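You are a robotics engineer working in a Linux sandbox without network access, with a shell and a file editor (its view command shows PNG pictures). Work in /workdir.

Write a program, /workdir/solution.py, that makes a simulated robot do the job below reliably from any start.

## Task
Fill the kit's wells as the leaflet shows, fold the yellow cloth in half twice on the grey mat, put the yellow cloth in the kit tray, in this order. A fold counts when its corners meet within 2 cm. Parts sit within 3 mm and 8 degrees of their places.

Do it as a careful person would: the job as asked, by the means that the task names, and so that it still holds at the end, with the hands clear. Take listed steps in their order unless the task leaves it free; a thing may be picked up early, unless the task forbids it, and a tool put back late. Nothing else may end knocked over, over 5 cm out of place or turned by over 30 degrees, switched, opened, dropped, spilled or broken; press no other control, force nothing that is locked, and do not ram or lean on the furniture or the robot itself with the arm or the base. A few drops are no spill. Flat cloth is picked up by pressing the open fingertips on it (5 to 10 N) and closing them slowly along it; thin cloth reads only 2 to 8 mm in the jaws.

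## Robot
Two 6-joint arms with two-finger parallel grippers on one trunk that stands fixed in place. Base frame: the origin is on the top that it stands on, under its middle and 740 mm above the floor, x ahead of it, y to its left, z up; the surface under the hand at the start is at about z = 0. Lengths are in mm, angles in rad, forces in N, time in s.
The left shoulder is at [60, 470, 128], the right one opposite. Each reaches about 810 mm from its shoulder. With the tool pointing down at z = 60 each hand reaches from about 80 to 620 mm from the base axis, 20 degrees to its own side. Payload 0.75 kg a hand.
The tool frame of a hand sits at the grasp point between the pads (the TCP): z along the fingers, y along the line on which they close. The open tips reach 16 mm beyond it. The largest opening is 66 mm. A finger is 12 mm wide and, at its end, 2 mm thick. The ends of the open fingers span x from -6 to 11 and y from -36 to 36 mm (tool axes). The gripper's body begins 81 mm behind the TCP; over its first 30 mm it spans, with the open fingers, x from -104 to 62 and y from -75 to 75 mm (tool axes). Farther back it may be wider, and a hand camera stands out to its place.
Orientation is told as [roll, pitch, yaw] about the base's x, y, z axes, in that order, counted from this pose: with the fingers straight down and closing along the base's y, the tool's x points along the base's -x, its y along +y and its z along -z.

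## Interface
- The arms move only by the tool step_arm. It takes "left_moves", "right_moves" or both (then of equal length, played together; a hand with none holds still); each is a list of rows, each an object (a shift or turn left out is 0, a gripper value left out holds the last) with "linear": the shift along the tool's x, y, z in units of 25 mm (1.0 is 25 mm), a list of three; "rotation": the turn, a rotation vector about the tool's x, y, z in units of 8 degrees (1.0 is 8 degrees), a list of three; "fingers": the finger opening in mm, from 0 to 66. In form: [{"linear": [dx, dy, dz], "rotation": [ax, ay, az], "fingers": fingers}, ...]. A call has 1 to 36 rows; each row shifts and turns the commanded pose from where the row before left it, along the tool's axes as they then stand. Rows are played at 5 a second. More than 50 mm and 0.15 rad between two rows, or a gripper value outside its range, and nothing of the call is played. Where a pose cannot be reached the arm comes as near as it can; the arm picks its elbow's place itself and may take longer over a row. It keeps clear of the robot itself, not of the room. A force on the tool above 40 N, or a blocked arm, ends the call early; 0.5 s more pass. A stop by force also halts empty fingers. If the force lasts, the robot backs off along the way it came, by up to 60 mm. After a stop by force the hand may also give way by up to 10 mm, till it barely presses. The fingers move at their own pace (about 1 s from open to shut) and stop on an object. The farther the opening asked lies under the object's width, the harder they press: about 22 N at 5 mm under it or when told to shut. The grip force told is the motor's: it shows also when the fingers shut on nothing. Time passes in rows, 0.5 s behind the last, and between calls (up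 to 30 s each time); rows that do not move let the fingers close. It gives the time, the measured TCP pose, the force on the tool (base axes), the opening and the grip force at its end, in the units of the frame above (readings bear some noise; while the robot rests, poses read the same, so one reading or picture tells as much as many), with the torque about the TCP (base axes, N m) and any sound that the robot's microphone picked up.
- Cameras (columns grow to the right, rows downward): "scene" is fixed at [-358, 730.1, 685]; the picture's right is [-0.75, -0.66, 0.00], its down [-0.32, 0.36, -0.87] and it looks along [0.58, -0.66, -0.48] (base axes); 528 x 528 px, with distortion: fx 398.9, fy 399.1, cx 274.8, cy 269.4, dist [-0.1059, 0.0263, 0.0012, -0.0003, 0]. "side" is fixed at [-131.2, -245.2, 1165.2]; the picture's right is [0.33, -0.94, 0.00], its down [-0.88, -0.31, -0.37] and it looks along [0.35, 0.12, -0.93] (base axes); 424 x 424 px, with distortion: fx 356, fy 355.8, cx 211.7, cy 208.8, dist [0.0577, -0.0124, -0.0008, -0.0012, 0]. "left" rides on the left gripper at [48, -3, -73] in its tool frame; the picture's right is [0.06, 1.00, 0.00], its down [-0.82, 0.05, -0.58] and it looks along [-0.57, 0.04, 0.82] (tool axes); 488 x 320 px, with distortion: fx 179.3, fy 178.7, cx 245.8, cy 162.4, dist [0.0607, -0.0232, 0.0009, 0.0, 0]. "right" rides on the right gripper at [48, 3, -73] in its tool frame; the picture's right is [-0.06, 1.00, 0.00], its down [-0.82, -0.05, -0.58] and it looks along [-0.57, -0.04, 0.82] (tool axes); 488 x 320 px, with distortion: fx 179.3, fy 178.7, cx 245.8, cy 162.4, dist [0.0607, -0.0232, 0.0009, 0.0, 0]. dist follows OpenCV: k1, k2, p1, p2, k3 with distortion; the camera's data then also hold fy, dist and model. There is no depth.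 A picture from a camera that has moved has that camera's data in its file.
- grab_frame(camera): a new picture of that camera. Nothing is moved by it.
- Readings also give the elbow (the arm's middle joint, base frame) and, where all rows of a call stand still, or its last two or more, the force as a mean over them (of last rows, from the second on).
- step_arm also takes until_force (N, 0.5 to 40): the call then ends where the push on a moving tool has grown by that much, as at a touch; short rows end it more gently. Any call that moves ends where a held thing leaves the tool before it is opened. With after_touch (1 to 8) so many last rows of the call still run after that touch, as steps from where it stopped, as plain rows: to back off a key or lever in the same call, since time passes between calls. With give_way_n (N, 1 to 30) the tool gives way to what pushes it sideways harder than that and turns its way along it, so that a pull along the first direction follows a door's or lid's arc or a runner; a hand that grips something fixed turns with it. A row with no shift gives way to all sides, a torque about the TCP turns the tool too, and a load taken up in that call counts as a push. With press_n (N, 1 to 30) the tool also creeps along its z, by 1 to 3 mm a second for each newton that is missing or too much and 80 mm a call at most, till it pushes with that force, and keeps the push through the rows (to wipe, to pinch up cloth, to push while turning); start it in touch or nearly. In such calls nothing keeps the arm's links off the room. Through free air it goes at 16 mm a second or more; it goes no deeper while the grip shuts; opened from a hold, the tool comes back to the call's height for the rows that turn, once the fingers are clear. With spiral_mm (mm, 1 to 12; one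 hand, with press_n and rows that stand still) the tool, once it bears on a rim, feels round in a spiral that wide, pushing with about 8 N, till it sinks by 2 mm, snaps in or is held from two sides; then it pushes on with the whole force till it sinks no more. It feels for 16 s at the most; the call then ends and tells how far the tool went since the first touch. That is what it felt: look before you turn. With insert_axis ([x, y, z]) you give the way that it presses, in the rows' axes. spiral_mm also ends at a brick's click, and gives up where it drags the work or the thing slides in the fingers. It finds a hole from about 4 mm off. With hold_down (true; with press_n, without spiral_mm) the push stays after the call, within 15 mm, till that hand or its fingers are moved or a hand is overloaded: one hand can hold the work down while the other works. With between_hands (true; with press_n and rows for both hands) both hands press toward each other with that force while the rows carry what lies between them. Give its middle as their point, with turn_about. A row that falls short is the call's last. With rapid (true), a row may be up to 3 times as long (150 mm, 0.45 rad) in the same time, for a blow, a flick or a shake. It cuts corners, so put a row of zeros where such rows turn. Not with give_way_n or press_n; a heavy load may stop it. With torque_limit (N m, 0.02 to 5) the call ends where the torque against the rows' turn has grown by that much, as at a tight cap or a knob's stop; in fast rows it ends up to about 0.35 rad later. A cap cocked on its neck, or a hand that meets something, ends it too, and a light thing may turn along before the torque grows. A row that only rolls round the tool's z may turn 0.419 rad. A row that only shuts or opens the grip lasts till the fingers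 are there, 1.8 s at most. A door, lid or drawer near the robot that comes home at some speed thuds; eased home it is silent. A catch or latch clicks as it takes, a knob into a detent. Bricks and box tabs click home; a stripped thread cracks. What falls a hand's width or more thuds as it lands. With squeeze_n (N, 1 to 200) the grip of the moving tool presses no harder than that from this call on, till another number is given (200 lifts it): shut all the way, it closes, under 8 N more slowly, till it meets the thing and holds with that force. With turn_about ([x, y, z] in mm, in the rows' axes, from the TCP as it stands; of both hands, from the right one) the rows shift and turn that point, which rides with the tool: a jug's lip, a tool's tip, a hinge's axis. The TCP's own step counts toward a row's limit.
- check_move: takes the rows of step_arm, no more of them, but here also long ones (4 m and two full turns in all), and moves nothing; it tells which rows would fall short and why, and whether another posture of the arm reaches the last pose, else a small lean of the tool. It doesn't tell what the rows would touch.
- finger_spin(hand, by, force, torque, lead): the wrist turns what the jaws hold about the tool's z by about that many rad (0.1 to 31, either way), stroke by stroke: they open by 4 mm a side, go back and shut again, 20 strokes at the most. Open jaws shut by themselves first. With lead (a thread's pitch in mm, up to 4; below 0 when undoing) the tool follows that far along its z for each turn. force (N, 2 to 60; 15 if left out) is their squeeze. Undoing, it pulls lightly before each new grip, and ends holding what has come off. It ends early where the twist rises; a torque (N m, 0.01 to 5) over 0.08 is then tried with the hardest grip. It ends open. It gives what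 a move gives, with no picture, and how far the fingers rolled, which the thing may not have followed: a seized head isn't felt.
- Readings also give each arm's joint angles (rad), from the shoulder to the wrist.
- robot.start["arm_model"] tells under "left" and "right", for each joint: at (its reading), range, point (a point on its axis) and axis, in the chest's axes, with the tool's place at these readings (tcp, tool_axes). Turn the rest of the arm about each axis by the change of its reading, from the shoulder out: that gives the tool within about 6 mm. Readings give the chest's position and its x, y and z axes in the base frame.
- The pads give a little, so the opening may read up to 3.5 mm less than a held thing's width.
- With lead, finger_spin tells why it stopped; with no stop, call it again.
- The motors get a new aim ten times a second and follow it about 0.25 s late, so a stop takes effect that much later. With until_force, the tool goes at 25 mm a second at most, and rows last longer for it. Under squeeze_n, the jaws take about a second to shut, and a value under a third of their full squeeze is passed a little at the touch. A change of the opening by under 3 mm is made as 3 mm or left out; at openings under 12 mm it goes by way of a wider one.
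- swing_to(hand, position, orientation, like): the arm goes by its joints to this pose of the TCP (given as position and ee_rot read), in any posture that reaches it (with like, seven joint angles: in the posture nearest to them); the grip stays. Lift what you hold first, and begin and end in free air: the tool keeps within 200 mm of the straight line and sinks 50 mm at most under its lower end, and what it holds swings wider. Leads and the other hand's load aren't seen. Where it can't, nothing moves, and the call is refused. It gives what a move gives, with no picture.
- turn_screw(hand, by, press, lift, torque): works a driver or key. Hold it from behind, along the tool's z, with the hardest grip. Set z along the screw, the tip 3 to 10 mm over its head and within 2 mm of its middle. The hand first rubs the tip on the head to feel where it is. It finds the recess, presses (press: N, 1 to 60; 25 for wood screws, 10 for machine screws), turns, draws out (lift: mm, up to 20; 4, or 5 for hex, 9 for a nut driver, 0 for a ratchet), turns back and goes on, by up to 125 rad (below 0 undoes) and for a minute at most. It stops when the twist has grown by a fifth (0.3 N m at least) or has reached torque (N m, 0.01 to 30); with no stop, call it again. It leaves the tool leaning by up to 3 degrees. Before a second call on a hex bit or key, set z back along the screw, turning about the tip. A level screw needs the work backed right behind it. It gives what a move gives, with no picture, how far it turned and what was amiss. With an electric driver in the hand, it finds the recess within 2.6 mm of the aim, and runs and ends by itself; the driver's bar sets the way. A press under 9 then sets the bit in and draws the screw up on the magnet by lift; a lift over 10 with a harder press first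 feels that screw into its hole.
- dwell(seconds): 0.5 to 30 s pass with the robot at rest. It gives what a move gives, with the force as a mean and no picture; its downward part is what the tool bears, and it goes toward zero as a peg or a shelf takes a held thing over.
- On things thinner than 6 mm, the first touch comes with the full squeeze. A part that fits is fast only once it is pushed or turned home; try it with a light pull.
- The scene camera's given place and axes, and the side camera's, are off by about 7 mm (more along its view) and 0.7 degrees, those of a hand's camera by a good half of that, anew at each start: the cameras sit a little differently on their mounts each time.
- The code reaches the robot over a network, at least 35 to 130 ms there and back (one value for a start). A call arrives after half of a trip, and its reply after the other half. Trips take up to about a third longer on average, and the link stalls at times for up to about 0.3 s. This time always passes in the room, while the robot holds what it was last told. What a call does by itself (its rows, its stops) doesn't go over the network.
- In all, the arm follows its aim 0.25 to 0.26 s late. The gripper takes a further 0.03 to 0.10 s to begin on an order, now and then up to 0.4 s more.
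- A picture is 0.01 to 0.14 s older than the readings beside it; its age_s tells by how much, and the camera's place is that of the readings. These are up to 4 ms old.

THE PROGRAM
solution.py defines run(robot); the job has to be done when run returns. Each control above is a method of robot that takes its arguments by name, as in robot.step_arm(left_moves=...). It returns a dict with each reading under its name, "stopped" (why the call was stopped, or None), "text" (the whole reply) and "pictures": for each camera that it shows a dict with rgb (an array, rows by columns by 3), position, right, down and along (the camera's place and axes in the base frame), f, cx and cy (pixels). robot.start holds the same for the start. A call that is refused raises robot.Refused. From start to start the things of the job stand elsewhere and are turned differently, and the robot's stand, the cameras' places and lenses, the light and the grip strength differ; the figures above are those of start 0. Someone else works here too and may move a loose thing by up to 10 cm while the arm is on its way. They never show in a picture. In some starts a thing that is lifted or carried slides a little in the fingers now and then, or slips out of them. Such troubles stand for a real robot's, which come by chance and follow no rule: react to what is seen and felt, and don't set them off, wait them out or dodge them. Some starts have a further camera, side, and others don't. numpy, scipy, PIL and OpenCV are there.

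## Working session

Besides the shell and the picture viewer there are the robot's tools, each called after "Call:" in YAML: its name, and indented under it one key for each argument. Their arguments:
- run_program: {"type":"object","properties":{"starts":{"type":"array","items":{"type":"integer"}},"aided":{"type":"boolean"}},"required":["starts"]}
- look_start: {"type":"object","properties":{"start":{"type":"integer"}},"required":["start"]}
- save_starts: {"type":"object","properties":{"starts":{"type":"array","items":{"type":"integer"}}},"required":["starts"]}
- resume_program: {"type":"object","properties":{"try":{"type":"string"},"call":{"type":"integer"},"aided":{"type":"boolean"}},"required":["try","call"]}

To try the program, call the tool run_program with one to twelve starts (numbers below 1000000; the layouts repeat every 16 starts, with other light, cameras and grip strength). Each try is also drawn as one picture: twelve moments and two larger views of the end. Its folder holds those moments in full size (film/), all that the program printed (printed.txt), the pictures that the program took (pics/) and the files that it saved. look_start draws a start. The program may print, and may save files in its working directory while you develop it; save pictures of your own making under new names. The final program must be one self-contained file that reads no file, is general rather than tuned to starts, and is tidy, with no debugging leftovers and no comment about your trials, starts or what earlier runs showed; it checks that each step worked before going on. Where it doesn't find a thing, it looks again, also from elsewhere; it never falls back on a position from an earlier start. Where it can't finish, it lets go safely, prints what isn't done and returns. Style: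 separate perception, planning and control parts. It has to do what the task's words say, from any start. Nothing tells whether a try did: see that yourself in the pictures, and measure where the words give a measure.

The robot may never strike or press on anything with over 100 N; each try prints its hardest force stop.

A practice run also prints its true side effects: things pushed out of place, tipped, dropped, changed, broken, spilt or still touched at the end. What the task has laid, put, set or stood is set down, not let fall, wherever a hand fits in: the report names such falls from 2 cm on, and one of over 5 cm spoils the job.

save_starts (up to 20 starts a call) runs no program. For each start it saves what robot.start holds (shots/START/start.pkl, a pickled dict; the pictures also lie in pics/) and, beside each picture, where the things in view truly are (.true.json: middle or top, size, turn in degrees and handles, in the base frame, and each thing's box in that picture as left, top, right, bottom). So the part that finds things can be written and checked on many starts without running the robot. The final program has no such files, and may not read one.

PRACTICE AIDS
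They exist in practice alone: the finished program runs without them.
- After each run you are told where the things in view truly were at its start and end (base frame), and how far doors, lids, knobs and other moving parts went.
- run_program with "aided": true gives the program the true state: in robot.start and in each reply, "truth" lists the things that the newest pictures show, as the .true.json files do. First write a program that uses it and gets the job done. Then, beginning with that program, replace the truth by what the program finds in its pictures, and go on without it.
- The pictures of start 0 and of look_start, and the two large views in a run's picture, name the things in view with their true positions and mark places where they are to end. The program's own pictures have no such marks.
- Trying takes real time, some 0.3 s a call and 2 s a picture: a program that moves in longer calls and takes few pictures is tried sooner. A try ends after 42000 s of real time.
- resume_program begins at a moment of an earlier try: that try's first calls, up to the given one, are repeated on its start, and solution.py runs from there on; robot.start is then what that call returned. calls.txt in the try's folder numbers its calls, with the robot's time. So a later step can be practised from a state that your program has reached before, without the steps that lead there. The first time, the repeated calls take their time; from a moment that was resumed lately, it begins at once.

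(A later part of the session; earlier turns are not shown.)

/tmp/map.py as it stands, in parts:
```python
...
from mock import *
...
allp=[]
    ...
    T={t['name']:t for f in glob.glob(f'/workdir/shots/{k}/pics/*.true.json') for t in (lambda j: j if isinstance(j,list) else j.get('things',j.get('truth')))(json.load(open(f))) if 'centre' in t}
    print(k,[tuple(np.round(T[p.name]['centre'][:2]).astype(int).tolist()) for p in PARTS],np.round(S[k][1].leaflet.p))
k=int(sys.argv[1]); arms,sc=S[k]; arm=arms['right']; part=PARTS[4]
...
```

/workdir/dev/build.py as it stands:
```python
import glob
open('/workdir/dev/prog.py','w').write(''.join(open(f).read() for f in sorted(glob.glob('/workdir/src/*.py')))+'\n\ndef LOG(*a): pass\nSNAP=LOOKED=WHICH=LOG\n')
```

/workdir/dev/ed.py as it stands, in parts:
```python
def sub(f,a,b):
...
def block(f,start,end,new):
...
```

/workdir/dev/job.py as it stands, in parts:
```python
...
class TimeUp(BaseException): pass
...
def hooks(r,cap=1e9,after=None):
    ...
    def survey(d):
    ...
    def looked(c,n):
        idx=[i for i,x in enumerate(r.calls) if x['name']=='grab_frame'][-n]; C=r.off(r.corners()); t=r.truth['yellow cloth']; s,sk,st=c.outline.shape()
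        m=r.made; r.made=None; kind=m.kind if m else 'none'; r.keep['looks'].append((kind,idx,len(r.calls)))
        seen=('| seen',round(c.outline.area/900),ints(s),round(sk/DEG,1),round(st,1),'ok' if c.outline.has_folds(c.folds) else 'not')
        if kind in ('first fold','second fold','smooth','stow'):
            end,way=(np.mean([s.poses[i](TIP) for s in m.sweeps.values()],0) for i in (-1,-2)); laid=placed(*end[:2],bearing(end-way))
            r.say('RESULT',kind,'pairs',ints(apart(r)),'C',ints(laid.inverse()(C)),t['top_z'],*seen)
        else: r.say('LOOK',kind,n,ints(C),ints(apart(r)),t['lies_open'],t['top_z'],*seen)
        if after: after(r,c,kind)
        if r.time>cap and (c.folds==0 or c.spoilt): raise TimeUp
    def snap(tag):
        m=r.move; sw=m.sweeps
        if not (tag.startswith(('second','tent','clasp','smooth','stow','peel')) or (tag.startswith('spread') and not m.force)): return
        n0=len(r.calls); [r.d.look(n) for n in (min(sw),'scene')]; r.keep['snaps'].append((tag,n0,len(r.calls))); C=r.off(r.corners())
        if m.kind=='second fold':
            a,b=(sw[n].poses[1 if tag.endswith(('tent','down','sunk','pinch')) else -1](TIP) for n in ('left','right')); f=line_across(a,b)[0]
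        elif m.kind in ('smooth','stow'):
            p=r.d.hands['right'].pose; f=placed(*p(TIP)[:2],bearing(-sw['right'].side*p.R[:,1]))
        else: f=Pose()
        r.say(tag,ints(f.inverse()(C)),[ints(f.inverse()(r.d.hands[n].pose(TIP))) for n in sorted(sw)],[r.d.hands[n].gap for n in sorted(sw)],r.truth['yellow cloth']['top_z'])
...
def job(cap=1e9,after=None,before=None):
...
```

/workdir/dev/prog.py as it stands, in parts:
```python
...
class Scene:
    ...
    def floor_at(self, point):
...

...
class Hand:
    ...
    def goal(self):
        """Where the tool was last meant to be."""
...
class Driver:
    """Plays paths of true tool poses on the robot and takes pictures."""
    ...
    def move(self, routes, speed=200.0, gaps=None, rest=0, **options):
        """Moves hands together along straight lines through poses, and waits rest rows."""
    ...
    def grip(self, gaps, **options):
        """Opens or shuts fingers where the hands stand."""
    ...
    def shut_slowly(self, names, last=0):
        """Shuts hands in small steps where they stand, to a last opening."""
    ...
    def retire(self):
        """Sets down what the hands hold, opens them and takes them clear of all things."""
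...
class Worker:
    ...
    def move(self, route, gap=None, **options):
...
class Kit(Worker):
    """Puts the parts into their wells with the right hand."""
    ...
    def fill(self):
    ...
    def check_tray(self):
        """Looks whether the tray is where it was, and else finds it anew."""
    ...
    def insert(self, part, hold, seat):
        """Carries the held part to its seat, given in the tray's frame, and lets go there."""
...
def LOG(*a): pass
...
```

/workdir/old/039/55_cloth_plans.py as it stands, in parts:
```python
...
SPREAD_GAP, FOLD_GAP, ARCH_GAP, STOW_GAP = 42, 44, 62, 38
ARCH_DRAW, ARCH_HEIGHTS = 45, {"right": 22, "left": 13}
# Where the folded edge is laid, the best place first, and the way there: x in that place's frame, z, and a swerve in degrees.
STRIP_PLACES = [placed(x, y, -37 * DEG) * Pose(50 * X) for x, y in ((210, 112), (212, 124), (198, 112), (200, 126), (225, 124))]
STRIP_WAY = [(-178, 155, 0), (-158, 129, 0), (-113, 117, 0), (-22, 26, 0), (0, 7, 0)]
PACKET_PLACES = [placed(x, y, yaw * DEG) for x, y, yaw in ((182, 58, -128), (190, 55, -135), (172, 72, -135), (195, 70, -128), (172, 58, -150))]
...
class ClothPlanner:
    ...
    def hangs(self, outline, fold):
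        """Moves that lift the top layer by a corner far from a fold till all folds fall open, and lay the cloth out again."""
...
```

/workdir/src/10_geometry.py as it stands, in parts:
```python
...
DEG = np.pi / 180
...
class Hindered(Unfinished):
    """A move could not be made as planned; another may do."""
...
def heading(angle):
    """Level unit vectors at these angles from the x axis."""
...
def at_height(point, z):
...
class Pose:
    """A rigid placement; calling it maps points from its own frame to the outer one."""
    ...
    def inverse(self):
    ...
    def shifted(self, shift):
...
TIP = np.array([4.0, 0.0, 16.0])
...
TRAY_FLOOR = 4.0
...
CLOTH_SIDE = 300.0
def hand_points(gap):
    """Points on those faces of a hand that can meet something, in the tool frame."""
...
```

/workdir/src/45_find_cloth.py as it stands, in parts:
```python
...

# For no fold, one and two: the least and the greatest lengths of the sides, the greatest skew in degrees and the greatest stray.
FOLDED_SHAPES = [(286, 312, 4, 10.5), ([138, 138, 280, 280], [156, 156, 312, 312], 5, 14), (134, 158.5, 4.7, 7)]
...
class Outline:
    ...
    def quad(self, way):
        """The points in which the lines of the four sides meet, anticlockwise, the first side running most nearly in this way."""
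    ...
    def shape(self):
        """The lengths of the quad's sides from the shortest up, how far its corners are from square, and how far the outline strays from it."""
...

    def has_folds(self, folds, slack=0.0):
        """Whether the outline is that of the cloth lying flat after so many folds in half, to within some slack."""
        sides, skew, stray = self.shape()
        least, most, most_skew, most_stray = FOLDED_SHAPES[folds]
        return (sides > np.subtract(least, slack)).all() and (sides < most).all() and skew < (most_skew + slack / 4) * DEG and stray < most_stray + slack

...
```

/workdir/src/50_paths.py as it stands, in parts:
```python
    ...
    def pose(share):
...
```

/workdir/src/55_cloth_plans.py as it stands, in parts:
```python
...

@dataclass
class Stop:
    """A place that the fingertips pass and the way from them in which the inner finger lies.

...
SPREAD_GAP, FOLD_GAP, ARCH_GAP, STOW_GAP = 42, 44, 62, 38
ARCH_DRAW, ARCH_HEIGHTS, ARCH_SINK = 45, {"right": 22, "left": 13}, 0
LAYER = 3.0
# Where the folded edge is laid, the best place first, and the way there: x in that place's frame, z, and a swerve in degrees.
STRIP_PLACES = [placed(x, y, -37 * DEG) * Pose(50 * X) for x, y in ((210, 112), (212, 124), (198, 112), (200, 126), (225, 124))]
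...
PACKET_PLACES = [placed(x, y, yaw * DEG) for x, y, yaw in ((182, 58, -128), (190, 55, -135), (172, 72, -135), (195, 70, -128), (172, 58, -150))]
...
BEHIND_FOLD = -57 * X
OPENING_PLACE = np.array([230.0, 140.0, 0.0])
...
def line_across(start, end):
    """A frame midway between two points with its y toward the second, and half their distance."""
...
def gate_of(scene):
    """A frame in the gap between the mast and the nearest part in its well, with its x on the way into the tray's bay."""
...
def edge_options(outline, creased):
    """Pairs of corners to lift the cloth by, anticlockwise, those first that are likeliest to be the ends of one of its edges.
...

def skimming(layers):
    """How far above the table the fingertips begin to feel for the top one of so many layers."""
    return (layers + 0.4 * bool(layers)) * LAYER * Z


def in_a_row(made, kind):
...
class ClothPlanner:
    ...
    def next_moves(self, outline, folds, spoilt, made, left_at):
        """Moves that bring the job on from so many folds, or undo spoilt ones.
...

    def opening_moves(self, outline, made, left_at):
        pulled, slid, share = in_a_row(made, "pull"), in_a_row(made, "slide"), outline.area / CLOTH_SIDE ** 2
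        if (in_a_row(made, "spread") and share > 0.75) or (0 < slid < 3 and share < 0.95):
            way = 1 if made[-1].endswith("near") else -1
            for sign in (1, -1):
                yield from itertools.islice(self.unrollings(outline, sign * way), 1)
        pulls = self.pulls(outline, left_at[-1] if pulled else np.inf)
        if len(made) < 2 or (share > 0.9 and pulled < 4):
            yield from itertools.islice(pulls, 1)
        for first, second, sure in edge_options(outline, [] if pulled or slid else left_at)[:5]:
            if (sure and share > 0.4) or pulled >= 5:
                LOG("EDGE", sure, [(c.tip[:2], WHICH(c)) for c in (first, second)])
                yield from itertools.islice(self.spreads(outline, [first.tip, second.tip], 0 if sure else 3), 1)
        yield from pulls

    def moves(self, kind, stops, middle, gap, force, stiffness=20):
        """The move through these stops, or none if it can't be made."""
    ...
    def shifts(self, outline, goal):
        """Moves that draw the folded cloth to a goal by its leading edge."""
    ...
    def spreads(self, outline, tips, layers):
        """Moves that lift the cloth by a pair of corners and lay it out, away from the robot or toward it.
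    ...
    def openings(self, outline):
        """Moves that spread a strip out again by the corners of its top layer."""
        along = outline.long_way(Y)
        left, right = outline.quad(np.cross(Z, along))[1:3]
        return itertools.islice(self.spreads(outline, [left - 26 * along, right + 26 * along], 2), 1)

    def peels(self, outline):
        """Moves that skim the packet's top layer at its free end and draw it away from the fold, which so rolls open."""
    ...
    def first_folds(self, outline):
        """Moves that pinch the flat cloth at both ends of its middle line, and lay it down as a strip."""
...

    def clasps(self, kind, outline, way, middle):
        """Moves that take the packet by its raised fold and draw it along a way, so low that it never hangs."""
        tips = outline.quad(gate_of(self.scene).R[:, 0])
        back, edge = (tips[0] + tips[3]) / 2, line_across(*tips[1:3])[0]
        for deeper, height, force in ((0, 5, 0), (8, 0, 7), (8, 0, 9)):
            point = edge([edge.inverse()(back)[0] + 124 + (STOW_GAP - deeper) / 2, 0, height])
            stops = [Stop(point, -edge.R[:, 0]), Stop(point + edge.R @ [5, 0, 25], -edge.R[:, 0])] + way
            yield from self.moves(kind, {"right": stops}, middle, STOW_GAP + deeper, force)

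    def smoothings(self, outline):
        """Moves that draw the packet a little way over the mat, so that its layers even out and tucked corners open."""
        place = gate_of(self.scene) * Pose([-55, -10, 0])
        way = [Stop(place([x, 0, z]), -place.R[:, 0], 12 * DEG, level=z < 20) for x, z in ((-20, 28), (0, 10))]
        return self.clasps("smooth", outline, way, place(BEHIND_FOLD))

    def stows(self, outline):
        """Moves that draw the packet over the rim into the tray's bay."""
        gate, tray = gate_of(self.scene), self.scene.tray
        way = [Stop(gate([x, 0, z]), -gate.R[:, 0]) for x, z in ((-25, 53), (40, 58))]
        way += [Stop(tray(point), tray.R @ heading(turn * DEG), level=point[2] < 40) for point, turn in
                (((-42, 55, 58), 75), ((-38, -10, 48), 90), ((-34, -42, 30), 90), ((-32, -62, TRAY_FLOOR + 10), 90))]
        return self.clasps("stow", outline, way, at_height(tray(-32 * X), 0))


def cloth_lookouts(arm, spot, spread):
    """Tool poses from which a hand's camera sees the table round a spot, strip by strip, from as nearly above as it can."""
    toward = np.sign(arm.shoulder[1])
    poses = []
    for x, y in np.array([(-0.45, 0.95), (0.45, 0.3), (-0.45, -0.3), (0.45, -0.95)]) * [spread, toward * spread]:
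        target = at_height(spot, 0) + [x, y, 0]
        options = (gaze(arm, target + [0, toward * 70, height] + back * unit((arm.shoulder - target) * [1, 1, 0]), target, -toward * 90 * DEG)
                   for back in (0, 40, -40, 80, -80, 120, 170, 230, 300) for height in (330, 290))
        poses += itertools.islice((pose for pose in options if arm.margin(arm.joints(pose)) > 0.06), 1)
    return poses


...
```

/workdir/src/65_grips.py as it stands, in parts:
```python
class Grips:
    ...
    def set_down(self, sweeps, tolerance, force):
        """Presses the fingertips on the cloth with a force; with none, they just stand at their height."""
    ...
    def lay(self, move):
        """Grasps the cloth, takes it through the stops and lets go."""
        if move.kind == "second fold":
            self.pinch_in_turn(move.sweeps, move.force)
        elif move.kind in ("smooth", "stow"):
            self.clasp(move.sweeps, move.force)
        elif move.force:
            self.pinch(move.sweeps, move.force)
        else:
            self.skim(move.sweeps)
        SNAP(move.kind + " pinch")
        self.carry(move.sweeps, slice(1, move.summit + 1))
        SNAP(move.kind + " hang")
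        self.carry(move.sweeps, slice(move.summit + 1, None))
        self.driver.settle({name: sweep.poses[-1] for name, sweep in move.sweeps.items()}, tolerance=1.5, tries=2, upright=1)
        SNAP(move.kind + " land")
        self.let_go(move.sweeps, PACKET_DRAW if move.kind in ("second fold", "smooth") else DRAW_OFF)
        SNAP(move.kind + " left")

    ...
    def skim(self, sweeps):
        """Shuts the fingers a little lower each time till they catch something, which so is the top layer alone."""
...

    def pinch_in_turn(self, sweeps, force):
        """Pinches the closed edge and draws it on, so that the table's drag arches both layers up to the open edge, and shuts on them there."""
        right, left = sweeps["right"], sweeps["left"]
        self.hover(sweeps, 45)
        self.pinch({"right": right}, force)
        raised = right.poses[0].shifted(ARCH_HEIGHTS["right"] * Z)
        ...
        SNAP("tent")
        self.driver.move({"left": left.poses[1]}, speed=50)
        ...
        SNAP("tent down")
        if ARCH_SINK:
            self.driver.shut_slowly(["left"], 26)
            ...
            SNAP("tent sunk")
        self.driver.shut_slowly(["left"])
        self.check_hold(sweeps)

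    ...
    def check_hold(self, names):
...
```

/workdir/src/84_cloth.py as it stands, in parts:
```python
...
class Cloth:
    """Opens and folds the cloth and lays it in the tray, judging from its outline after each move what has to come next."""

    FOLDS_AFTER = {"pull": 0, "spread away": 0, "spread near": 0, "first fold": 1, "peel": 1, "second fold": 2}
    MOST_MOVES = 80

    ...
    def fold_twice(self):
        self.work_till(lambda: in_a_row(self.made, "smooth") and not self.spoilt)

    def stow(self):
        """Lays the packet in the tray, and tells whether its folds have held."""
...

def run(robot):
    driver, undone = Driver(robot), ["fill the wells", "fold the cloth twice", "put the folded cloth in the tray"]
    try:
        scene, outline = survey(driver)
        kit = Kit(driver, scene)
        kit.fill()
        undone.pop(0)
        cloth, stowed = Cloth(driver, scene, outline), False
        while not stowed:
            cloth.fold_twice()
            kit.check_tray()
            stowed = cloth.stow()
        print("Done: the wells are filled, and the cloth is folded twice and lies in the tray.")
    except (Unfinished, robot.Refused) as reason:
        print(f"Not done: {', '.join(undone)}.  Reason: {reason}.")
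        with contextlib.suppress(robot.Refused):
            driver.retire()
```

```bash
cd /workdir && sed -i 's/,np.round(S\[k\]\[1\].leaflet.p))/,S[k][1].leaflet.p.round() if k in S else 0) if k>11 else 0/' /tmp/map.py && time python3 /tmp/map.py 9
```

```text
12 [(353, 23), (311, -51), (331, -145), (376, -217), (376, -402)] 0
13 [(338, 3), (360, -377), (259, -16), (315, -234), (324, -312)] [514. -86.   0.]
14 [(343, -132), (367, -382), (375, -299), (348, -453), (326, -239)] [518. -38.   0.]
15 [(346, -3), (340, -234), (308, -105), (312, -342), (285, -454)] [ 533. -118.    0.]
  170  o2  o2  o2  o2  o2  o2  o2  o2  X2  X2  X2  X2  X2  X2 
  130  o2  o2  o2  o2  o2  o2  o2  o2   #   #   #   #   #   # 
   90  o2  o2  o2  o2  o2  o2  o2  o2   #   #   #   #   #   # 
   50  o2  o2  o2  o2  o2  o2  o2  o2   #   #   #   #   #   # 
   10  o2  o2  o2  o2  o2  o2  o2  o2   #   #   #   #   #   # 
  -30  o2  o2  o2  o2  o2  o2  o2  o2   #   #   #   #   #   # 
  -70   #   #   #   #   #  o2  o2  o2   #   #   #   #   #   # 
 -110   #   #   #   #   #  o2  o2  o2   #   #   #   #   #   # 
 -150  o2  o2   #   #   #  o2  o2  o2   #   #   #   #   #   # 
 -190  o2  o2   #   #   #  o2  o2  o2   #   #   #   #   #   # 
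 -230  o2  o2   #   #   #  o2  o2   #   #   #   #   #   #   # 
 -270  o2  o2   #   #   #  o2  o2   #   #   #   #   #   #   # 
 -310  o2  o2   #   #   #  o2  o2   #   #   #   #   #   #   # 
 -350   #   #   #   #   #  o2  o2  o2  o2  o2  o2  o2  o2  o2 
 -390   #   #  o2  o2  o2  o2  o2  o2  o2  o2  o2  o2  o2  o2 
 -430   #   #   #  o2  o2  o2  o2  o2  o2  o2  o2  o2  o2  o2 
 -470   #   #   #  o2  o2  o2  o2  o2  o2  o2  o2  o2  o2  o2 
 -510   #   #   #  o2  o2  o2  o2  o2  o2  o2  o2  o2  o2  o2 
 -550   #   #  o2  o2  o2  o2  o2  o2  o2  o2  o2  o2  o2  o2 
 -590   #  o2  o2  o2  o2  o2  o2  o2  o2  o2  o2  o2  o2  o2 
       100 140 180 220 260 300 340 380 420 460 500 540 580 620
real	0m44.930s
user	0m45.002s
sys	0m0.108s
```

```bash
cd /workdir && grep -n "floor_at" -A6 src/10_geometry.py src/35_scene.py | head -40; grep -n "folds" src/*.py | grep -v "def .*_folds\|yield from self.*_folds"
```

```text
src/35_scene.py:109:    def floor_at(self, point):
src/35_scene.py-110-        return TRAY_FLOOR * (abs(self.tray.inverse()(point)[:2]) < TRAY_INSIDE).all()
src/35_scene.py-111-
src/35_scene.py-112-
src/35_scene.py-113-def turned_onto_mat(view, mat):
src/35_scene.py-114-    """The view's pose, turned by up to some degrees so that the mat lies where the view shows it."""
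src/35_scene.py-115-    turns = grid(*[np.arange(-7, 7.1, 1) * DEG] * 3)
src/45_find_cloth.py:151:        """Whether the outline is that of the cloth lying flat after so many folds in half, to within some slack."""
src/45_find_cloth.py:153:        least, most, most_skew, most_stray = FOLDED_SHAPES[folds]
src/55_cloth_plans.py:259:    def next_moves(self, outline, folds, spoilt, made, left_at):
src/55_cloth_plans.py:260:        """Moves that bring the job on from so many folds, or undo spoilt ones.
src/55_cloth_plans.py:268:        elif folds:
src/55_cloth_plans.py:270:            yield from self.shifts(outline, (STRIP_PLACES, PACKET_PLACES)[folds - 1][0](BEHIND_FOLD))
src/55_cloth_plans.py:271:        elif outline.has_folds(0, np.clip(1.5 * (len(made) - 7), 0, 12)):
src/55_cloth_plans.py:273:        if spoilt or not folds:
src/84_cloth.py:8:    """Opens and folds the cloth and lays it in the tray, judging from its outline after each move what has to come next."""
src/84_cloth.py:16:        self.folds, self.spoilt, self.made, self.left_at = 0, False, [], []
src/84_cloth.py:24:        """Lays the packet in the tray, and tells whether its folds have held."""
src/84_cloth.py:32:            moves = list(itertools.islice(self.planner.next_moves(self.outline, self.folds, self.spoilt, self.made, self.left_at), failures + 1))
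src/84_cloth.py:34:                if self.spoilt or not self.folds:
src/84_cloth.py:50:            self.spoilt = self.folds > 0 and (self.spoilt or not self.outline.has_folds(self.folds))
src/84_cloth.py:61:        self.folds = self.FOLDS_AFTER.get(move.kind, self.folds)
src/84_cloth.py:71:            for pose in cloth_lookouts(self.driver.arms[name], spot, (150, 90, 70)[self.folds]):
```

```bash
cd /workdir && cat > /tmp/e.py <<'E'
import sys; sys.path.insert(0,'/workdir/dev')
from ed import *
block('45_find_cloth.py','# For no fold, one and two','\n\n@dataclass','''# The forms that the cloth takes in turn, and for each the least and the greatest lengths of its sides, its greatest skew in
# degrees and the greatest stray of its outline.
SHEET, STRIP, PACKET, NEAT_PACKET = range(4)
FORMS = {SHEET: (286, 312, 4, 10.5), STRIP: ([138, 138, 280, 280], [156, 156, 312, 312], 5, 14),
         PACKET: (128, 166, 7, 14), NEAT_PACKET: (134, 158.5, 4.7, 7)}
''')
sub('45_find_cloth.py','''    def has_folds(self, folds, slack=0.0):
        """Whether the outline is that of the cloth lying flat after so many folds in half, to within some slack."""''','''    def has_form(self, form, slack=0.0):
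        """Whether the outline is that of the cloth lying in this form, to within some slack."""''')
sub('45_find_cloth.py','FOLDED_SHAPES[folds]','FORMS[form]')
f='55_cloth_plans.py'
sub(f,'''ARCH_DRAW, ARCH_HEIGHTS, ARCH_SINK = 45, {"right": 22, "left": 13}, 0
LAYER = 3.0
''','''ARCH_DRAW, ARCH_HEIGHTS = 45, {"right": 22, "left": 13}
# How far from the packet's free end the inner finger stands to clasp its fold, and how high that is lifted to smooth it.
CLASP_REACH, SMOOTHING_HEIGHT = 131, 55
''')
sub(f,'''    return (layers + 0.4 * bool(layers)) * LAYER * Z''','''    return (3.5 + layers) * Z if layers else 0 * Z''')
block(f,'    def next_moves','    def opening_moves','''    def next_moves(self, outline, form, spoilt, made, left_at):
        """Moves that bring the job on from a form of the cloth, or undo it if it is spoilt.

        made lists the kinds of move so far, and left_at is where the fingers last let go.
        """
        if spoilt:
            is_strip = outline.shape()[0][-1] > 0.75 * CLOTH_SIDE
            yield from self.openings(outline) if is_strip else self.peels(outline)
            yield from self.shifts(outline, OPENING_PLACE)
        elif form != SHEET:
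            yield from {STRIP: self.second_folds, PACKET: self.smoothings, NEAT_PACKET: self.stows}[form](outline)
            yield from self.shifts(outline, (STRIP_PLACES if form == STRIP else PACKET_PLACES)[0](BEHIND_FOLD))
        elif outline.has_form(SHEET, np.clip(1.5 * (len(made) - 7), 0, 12)):
            yield from self.first_folds(outline)
        if spoilt or form == SHEET:
            yield from self.opening_moves(outline, made, left_at)

''')
sub(f,'''        for first, second, sure in edge_options(outline, [] if pulled or slid else left_at)[:5]:
            if (sure and share > 0.4) or pulled >= 5:
                LOG("EDGE", sure, [(c.tip[:2], WHICH(c)) for c in (first, second)])
                yield from itertools.islice(self.spreads(outline, [first.tip, second.tip], 0 if sure else 3), 1)''',
'''        doubled = share < 0.7 and any(kind.startswith("spread") for kind in made)
        for first, second, sure in edge_options(outline, [] if pulled or slid else left_at)[:5]:
            if (sure and share > 0.4) or pulled >= (3 if doubled else 5):
                LOG("EDGE", sure, [(c.tip[:2], WHICH(c)) for c in (first, second)])
                yield from itertools.islice(self.spreads(outline, [first.tip, second.tip], 2 * doubled if sure else 3), 1)''')
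sub(f,'''        return itertools.islice(self.spreads(outline, [left - 26 * along, right + 26 * along], 2), 1)''',
'''        for inset in (26, 40, 12):
            yield from itertools.islice(self.spreads(outline, [left - inset * along, right + inset * along], 2), 1)''')
block(f,'    def clasps','\n\ndef cloth_lookouts','''    def clasps(self, kind, outline, way, middle):
        """Moves that take the packet by its fold and draw it along what lies ahead of a way, so low that it never hangs."""
        gate = gate_of(self.scene)
        tips = outline.quad(gate.R[:, 0])
        back, edge = (tips[0] + tips[3]) / 2, line_across(*tips[1:3])[0]
        for deeper, height, force in ((0, 5, 0), (4, 4, 0), (12, 0, 7)):
            point = edge([edge.inverse()(back)[0] + CLASP_REACH + STOW_GAP / 2 - deeper, 0, height])
            point += self.scene.floor_at(point) * Z
            ahead = [stop for stop in way[:-2] if (stop.point - point) @ gate.R[:, 0] > 10] + way[-2:]
            stops = [Stop(point, -edge.R[:, 0]), Stop(point + edge.R @ [5, 0, 25], -edge.R[:, 0])] + ahead
            yield from self.moves(kind, {"right": stops}, middle, STOW_GAP, force)

    def smoothings(self, outline):
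        """Moves that lift the packet's fold and lay it down a little farther on, so that its layers even out and tucked corners open."""
        place = gate_of(self.scene) * Pose([-55, -10, 0])
        way = [Stop(place([x, 0, z]), -place.R[:, 0], 12 * DEG, level=z < 20) for x, z in ((-48, SMOOTHING_HEIGHT), (-14, 26), (0, 10))]
        return self.clasps("smooth", outline, way, place(BEHIND_FOLD))

    def stows(self, outline):
        """Moves that draw the packet over the rim into the tray's bay."""
        gate, tray = gate_of(self.scene), self.scene.tray
        way = [Stop(gate([x, 0, z]), -gate.R[:, 0]) for x, z in ((-25, 53), (40, 58))]
        way += [Stop(tray(point), tray.R @ heading(turn * DEG), level=point[2] < 40) for point, turn in
                (((-42, 55, 58), 75), ((-38, -10, 48), 90), ((-34, -42, 30), 90), ((-32, -62, TRAY_FLOOR + 10), 90))]
        return self.clasps("stow", outline, way, at_height(tray(-32 * X), 0))
''')
sub(f,'''        for x, z in ((-48, SMOOTHING_HEIGHT), (-14, 26), (0, 10))]'''[8:],'''for x, z in ((-48, SMOOTHING_HEIGHT), (-14, 26), (0, 10))]''')
sub(f,'''ahead = [stop for stop in way[:-2] if (stop.point - point) @ gate.R[:, 0] > 10] + way[-2:]''','''ahead = [stop for stop in way[:-3] if (stop.point - point) @ gate.R[:, 0] > 10] + way[-3:]''')
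f='65_grips.py'
block(f,'    def skim','    def pinch_in_turn','''    def skim(self, sweeps, thickest):
        """Shuts the fingers a little lower each time till they have a good hold, which so is on the top layer alone."""
        self.set_down(sweeps, 1.0, 0)
        names = list(sweeps)
        while names:
            self.driver.shut_slowly(names)
            LOG("skim", *[f"{name[0]} z {self.hands[name].pose(hand_points(8))[:, 2].min():.1f} gap {self.hands[name].gap}" for name in names])
            names = [name for name in names if self.hands[name].gap < 1.75 and self.hands[name].goal(TIP)[2] > -2.5]
            if names:
                self.driver.grip({name: sweeps[name].gap for name in names})
                self.driver.move({name: self.hands[name].goal.shifted(-Z) for name in names}, speed=20)
        self.check_hold(sweeps)
        if max(self.hands[name].gap for name in sweeps) > thickest:
            raise Hindered("a hand has caught more than the top layer")

''')
sub(f,'self.skim(move.sweeps)','self.skim(move.sweeps, np.inf if move.kind == "peel" else 3.55)')
block(f,'        if ARCH_SINK:','        self.driver.shut_slowly(["left"])\n','')
f='84_cloth.py'
sub(f,'''    FOLDS_AFTER = {"pull": 0, "spread away": 0, "spread near": 0, "first fold": 1, "peel": 1, "second fold": 2}''',
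'''    FORM_AFTER = {"pull": SHEET, "spread away": SHEET, "spread near": SHEET, "first fold": STRIP, "peel": STRIP,
                  "second fold": PACKET, "smooth": NEAT_PACKET}''')
sub(f,'self.folds, self.spoilt, self.made, self.left_at = 0,','self.form, self.spoilt, self.made, self.left_at = SHEET,')
sub(f,'in_a_row(self.made, "smooth") and not','self.form == NEAT_PACKET and not')
sub(f,'self.outline, self.folds, self.spoilt','self.outline, self.form, self.spoilt')
sub(f,'if self.spoilt or not self.folds:','if self.spoilt or self.form == SHEET:')
sub(f,'self.folds > 0 and (self.spoilt or not self.outline.has_folds(self.folds))','self.form != SHEET and (self.spoilt or not self.outline.has_form(self.form))')
sub(f,'self.folds = self.FOLDS_AFTER.get(move.kind, self.folds)','self.form = self.FORM_AFTER.get(move.kind, self.form)')
sub(f,'(150, 90, 70)[self.folds]','{SHEET: 150, STRIP: 90}.get(self.form, 70)')
block(f,'def run(robot)',None,'''def run(robot):
    driver, undone = Driver(robot), ["fill the wells", "fold the cloth twice", "put the folded cloth in the tray"]
    try:
        scene, outline = survey(driver)
        kit = Kit(driver, scene)
        kit.fill()
        undone.pop(0)
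        cloth, stowed = Cloth(driver, scene, outline), False
        while not stowed:
            cloth.fold_twice()
            kit.check_tray()
            stowed = cloth.stow()
        print("Done: the wells are filled, and the cloth is folded twice and lies in the tray.")
    except Exception as reason:
        LOG(__import__("traceback").format_exc())
        print(f"Not done: {', '.join(undone)}.  Reason: {reason}.")
        with contextlib.suppress(robot.Refused):
            driver.retire()
''')
f='/workdir/dev/job.py'
sub(f,"c.outline.has_folds(c.folds)","c.outline.has_form(c.form)")
sub(f,"c.folds==0","c.form==0")
sub(f,"if not (tag.startswith(('second','tent','clasp','smooth','stow','peel')) or (tag.startswith('spread') and not m.force)): return",
 "if not (tag in ('second fold pinch','clasp down','smooth pinch','stow pinch','smooth land') or (tag.endswith('pinch') and not m.force)): return")
E
python3 /tmp/e.py && python3 dev/build.py && grep -n "LAYER\|shut_slowly" src/*.py; grep -n "class Unfinished" -B1 -A8 src/10_geometry.py
```

```text
src/60_control.py:192:    def shut_slowly(self, names, last=0):
src/65_grips.py:78:        self.driver.shut_slowly(sweeps)
src/65_grips.py:86:            self.driver.shut_slowly(names)
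src/65_grips.py:107:        self.driver.shut_slowly(["left"])
26-
27:class Unfinished(Exception):
28-    """A step of the job could not be done."""
29-
30-
31-class Hindered(Unfinished):
32-    """A move could not be made as planned; another may do."""
33-
34-
35-def rotation(vector):
```

```bash
cd /workdir && ls && ls src dev exps | head -120 && wc -l src/*.py
```

```text
dev
exps
old
pics
runs
shots
solution.py
src
start0
dev:
__pycache__
an.py
ana.py
bench.py
build.py
calall.py
calls.py
catch.py
cl.py
clasp_an.py
dry.py
dryjob.py
drykit.py
e2.py
ed.py
errfit.py
f2.py
fingerfit.py
fr.py
harness.py
job.py
lib.py
logs.sh
mock.py
moved.py
offs.py
opts.py
orth.py
outl.py
peek.py
peek2.py
peek3.py
pinches.py
plans.py
post.py
proffit.py
prog.py
pulls.py
ridge.py
scenes.pkl
scn.py
show.py
snaps.py
stiff.py
story.py
trayba.py
trayfit.py
zoom.py

exps:
019_bench.py
021.py
024.py
025.py
028.py
029.py
031.py
032.py
033.py
034.py
035.py
036.py
037.py
038.py
039.py
040.py

src:
10_geometry.py
20_parts.py
30_views.py
35_scene.py
40_find_parts.py
45_find_cloth.py
50_paths.py
55_cloth_plans.py
60_control.py
65_grips.py
80_job.py
82_kit.py
84_cloth.py
   254 src/10_geometry.py
    55 src/20_parts.py
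   222 src/30_views.py
   196 src/35_scene.py
   133 src/40_find_parts.py
   168 src/45_find_cloth.py
   225 src/50_paths.py
   453 src/55_cloth_plans.py
   267 src/60_control.py
   146 src/65_grips.py
    49 src/80_job.py
   168 src/82_kit.py
   109 src/84_cloth.py
  2445 total
```

```bash
cd /workdir && cat src/84_cloth.py
```

```text
# ======================================================================================
# The job: the cloth
# ======================================================================================

class Cloth:
    """Opens and folds the cloth and lays it in the tray, judging from its outline after each move what has to come next."""

    FORM_AFTER = {"pull": SHEET, "spread away": SHEET, "spread near": SHEET, "first fold": STRIP, "peel": STRIP,
                  "second fold": PACKET, "smooth": NEAT_PACKET}
    MOST_MOVES = 80

    def __init__(self, driver, scene, outline):
        self.driver, self.scene, self.outline = driver, scene, outline
        self.grips, self.planner = Grips(driver, scene), ClothPlanner(driver.arms, scene)
        self.form, self.spoilt, self.made, self.left_at = SHEET, False, [], []
        self.moves_left = self.MOST_MOVES
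        self.look(outline.centre)

    def fold_twice(self):
        self.work_till(lambda: self.form == NEAT_PACKET and not self.spoilt)

    def stow(self):
        """Lays the packet in the tray, and tells whether its folds have held."""
        self.work_till(lambda: self.spoilt or self.outline.lies_in_bay(self.scene.tray))
        return not self.spoilt

    def work_till(self, is_done):
        failures, shifted = 0, False
        while self.moves_left:
            self.moves_left -= 1
            moves = list(itertools.islice(self.planner.next_moves(self.outline, self.form, self.spoilt, self.made, self.left_at), failures + 1))
            if not moves:
                if self.spoilt or self.form == SHEET:
                    raise Unfinished("the hands can't get at the cloth")
                self.spoilt = True
                continue
            move, spot = moves[-1], self.outline.centre
            LOG("MOVE", move.kind, round(merit_of(move.sweeps)), {n: (s.poses[0](TIP), np.round(s.poses[0].R[:, 2] * 100), np.round(s.poses[-1].R[:, 2] * 100)) for n, s in move.sweeps.items()})
            try:
                self.grips.approach(move.sweeps)
                shifted = not shifted and any(self.outline.has_moved(self.driver.look(name)) for name in move.sweeps)
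                if not shifted:
                    self.make(move)
                    failures, spot = 0, move.middle
            except Hindered as reason:
                LOG("HINDERED", reason)
                failures += 1
            self.look(spot)
            self.spoilt = self.form != SHEET and (self.spoilt or not self.outline.has_form(self.form))
            if is_done():
                return
        raise Unfinished("the cloth doesn't come to lie as it should")

    def make(self, move):
        try:
            self.grips.drag(move) if move.is_drag else self.grips.lay(move)
        except Hindered:
            self.grips.give_up(move.sweeps)
            raise
        self.form = self.FORM_AFTER.get(move.kind, self.form)
        self.made = [move.kind] if self.spoilt else self.made + [move.kind]
        self.left_at = [move.sweeps[name].poses[-1](TIP) for name in sorted(move.sweeps)]

    def look(self, spot):
        """Finds the cloth's outline round a spot; looks on where it goes out of sight, and elsewhere if it isn't there."""
        views, elsewhere, unsure = [], list(SEARCH_SPOTS), 0
        while unsure < 3:
            name = "right" if spot[1] < -100 else "left"
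            self.grips.park(OTHER[name])
            for pose in cloth_lookouts(self.driver.arms[name], spot, {SHEET: 150, STRIP: 90}.get(self.form, 70)):
                with contextlib.suppress(Hindered):
                    self.driver.swing(self.scene, name, pose, FULL_GAP)
                views.append(self.driver.look(name))
            self.outline = Outline(views, self.scene, spot, 400, 2)
            if self.outline.area < 0.05 * CLOTH_SIDE ** 2:
                if not elsewhere:
                    raise Unfinished("the cloth can't be found")
                spot, views = elsewhere.pop(), []
            elif self.outline.sure.mean() > 0.97:
                break
            else:
                spot, unsure = self.outline.points[~self.outline.sure].mean(0), unsure + 1
        LOOKED(self, len(views))


# ======================================================================================
# The job as a whole
# ======================================================================================

def run(robot):
    driver, undone = Driver(robot), ["fill the wells", "fold the cloth twice", "put the folded cloth in the tray"]
    try:
        scene, outline = survey(driver)
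        kit = Kit(driver, scene)
        kit.fill()
        undone.pop(0)
        cloth, stowed = Cloth(driver, scene, outline), False
        while not stowed:
            cloth.fold_twice()
            kit.check_tray()
            stowed = cloth.stow()
        print("Done: the wells are filled, and the cloth is folded twice and lies in the tray.")
    except Exception as reason:
        LOG(__import__("traceback").format_exc())
        print(f"Not done: {', '.join(undone)}.  Reason: {reason}.")
        with contextlib.suppress(robot.Refused):
            driver.retire()
```

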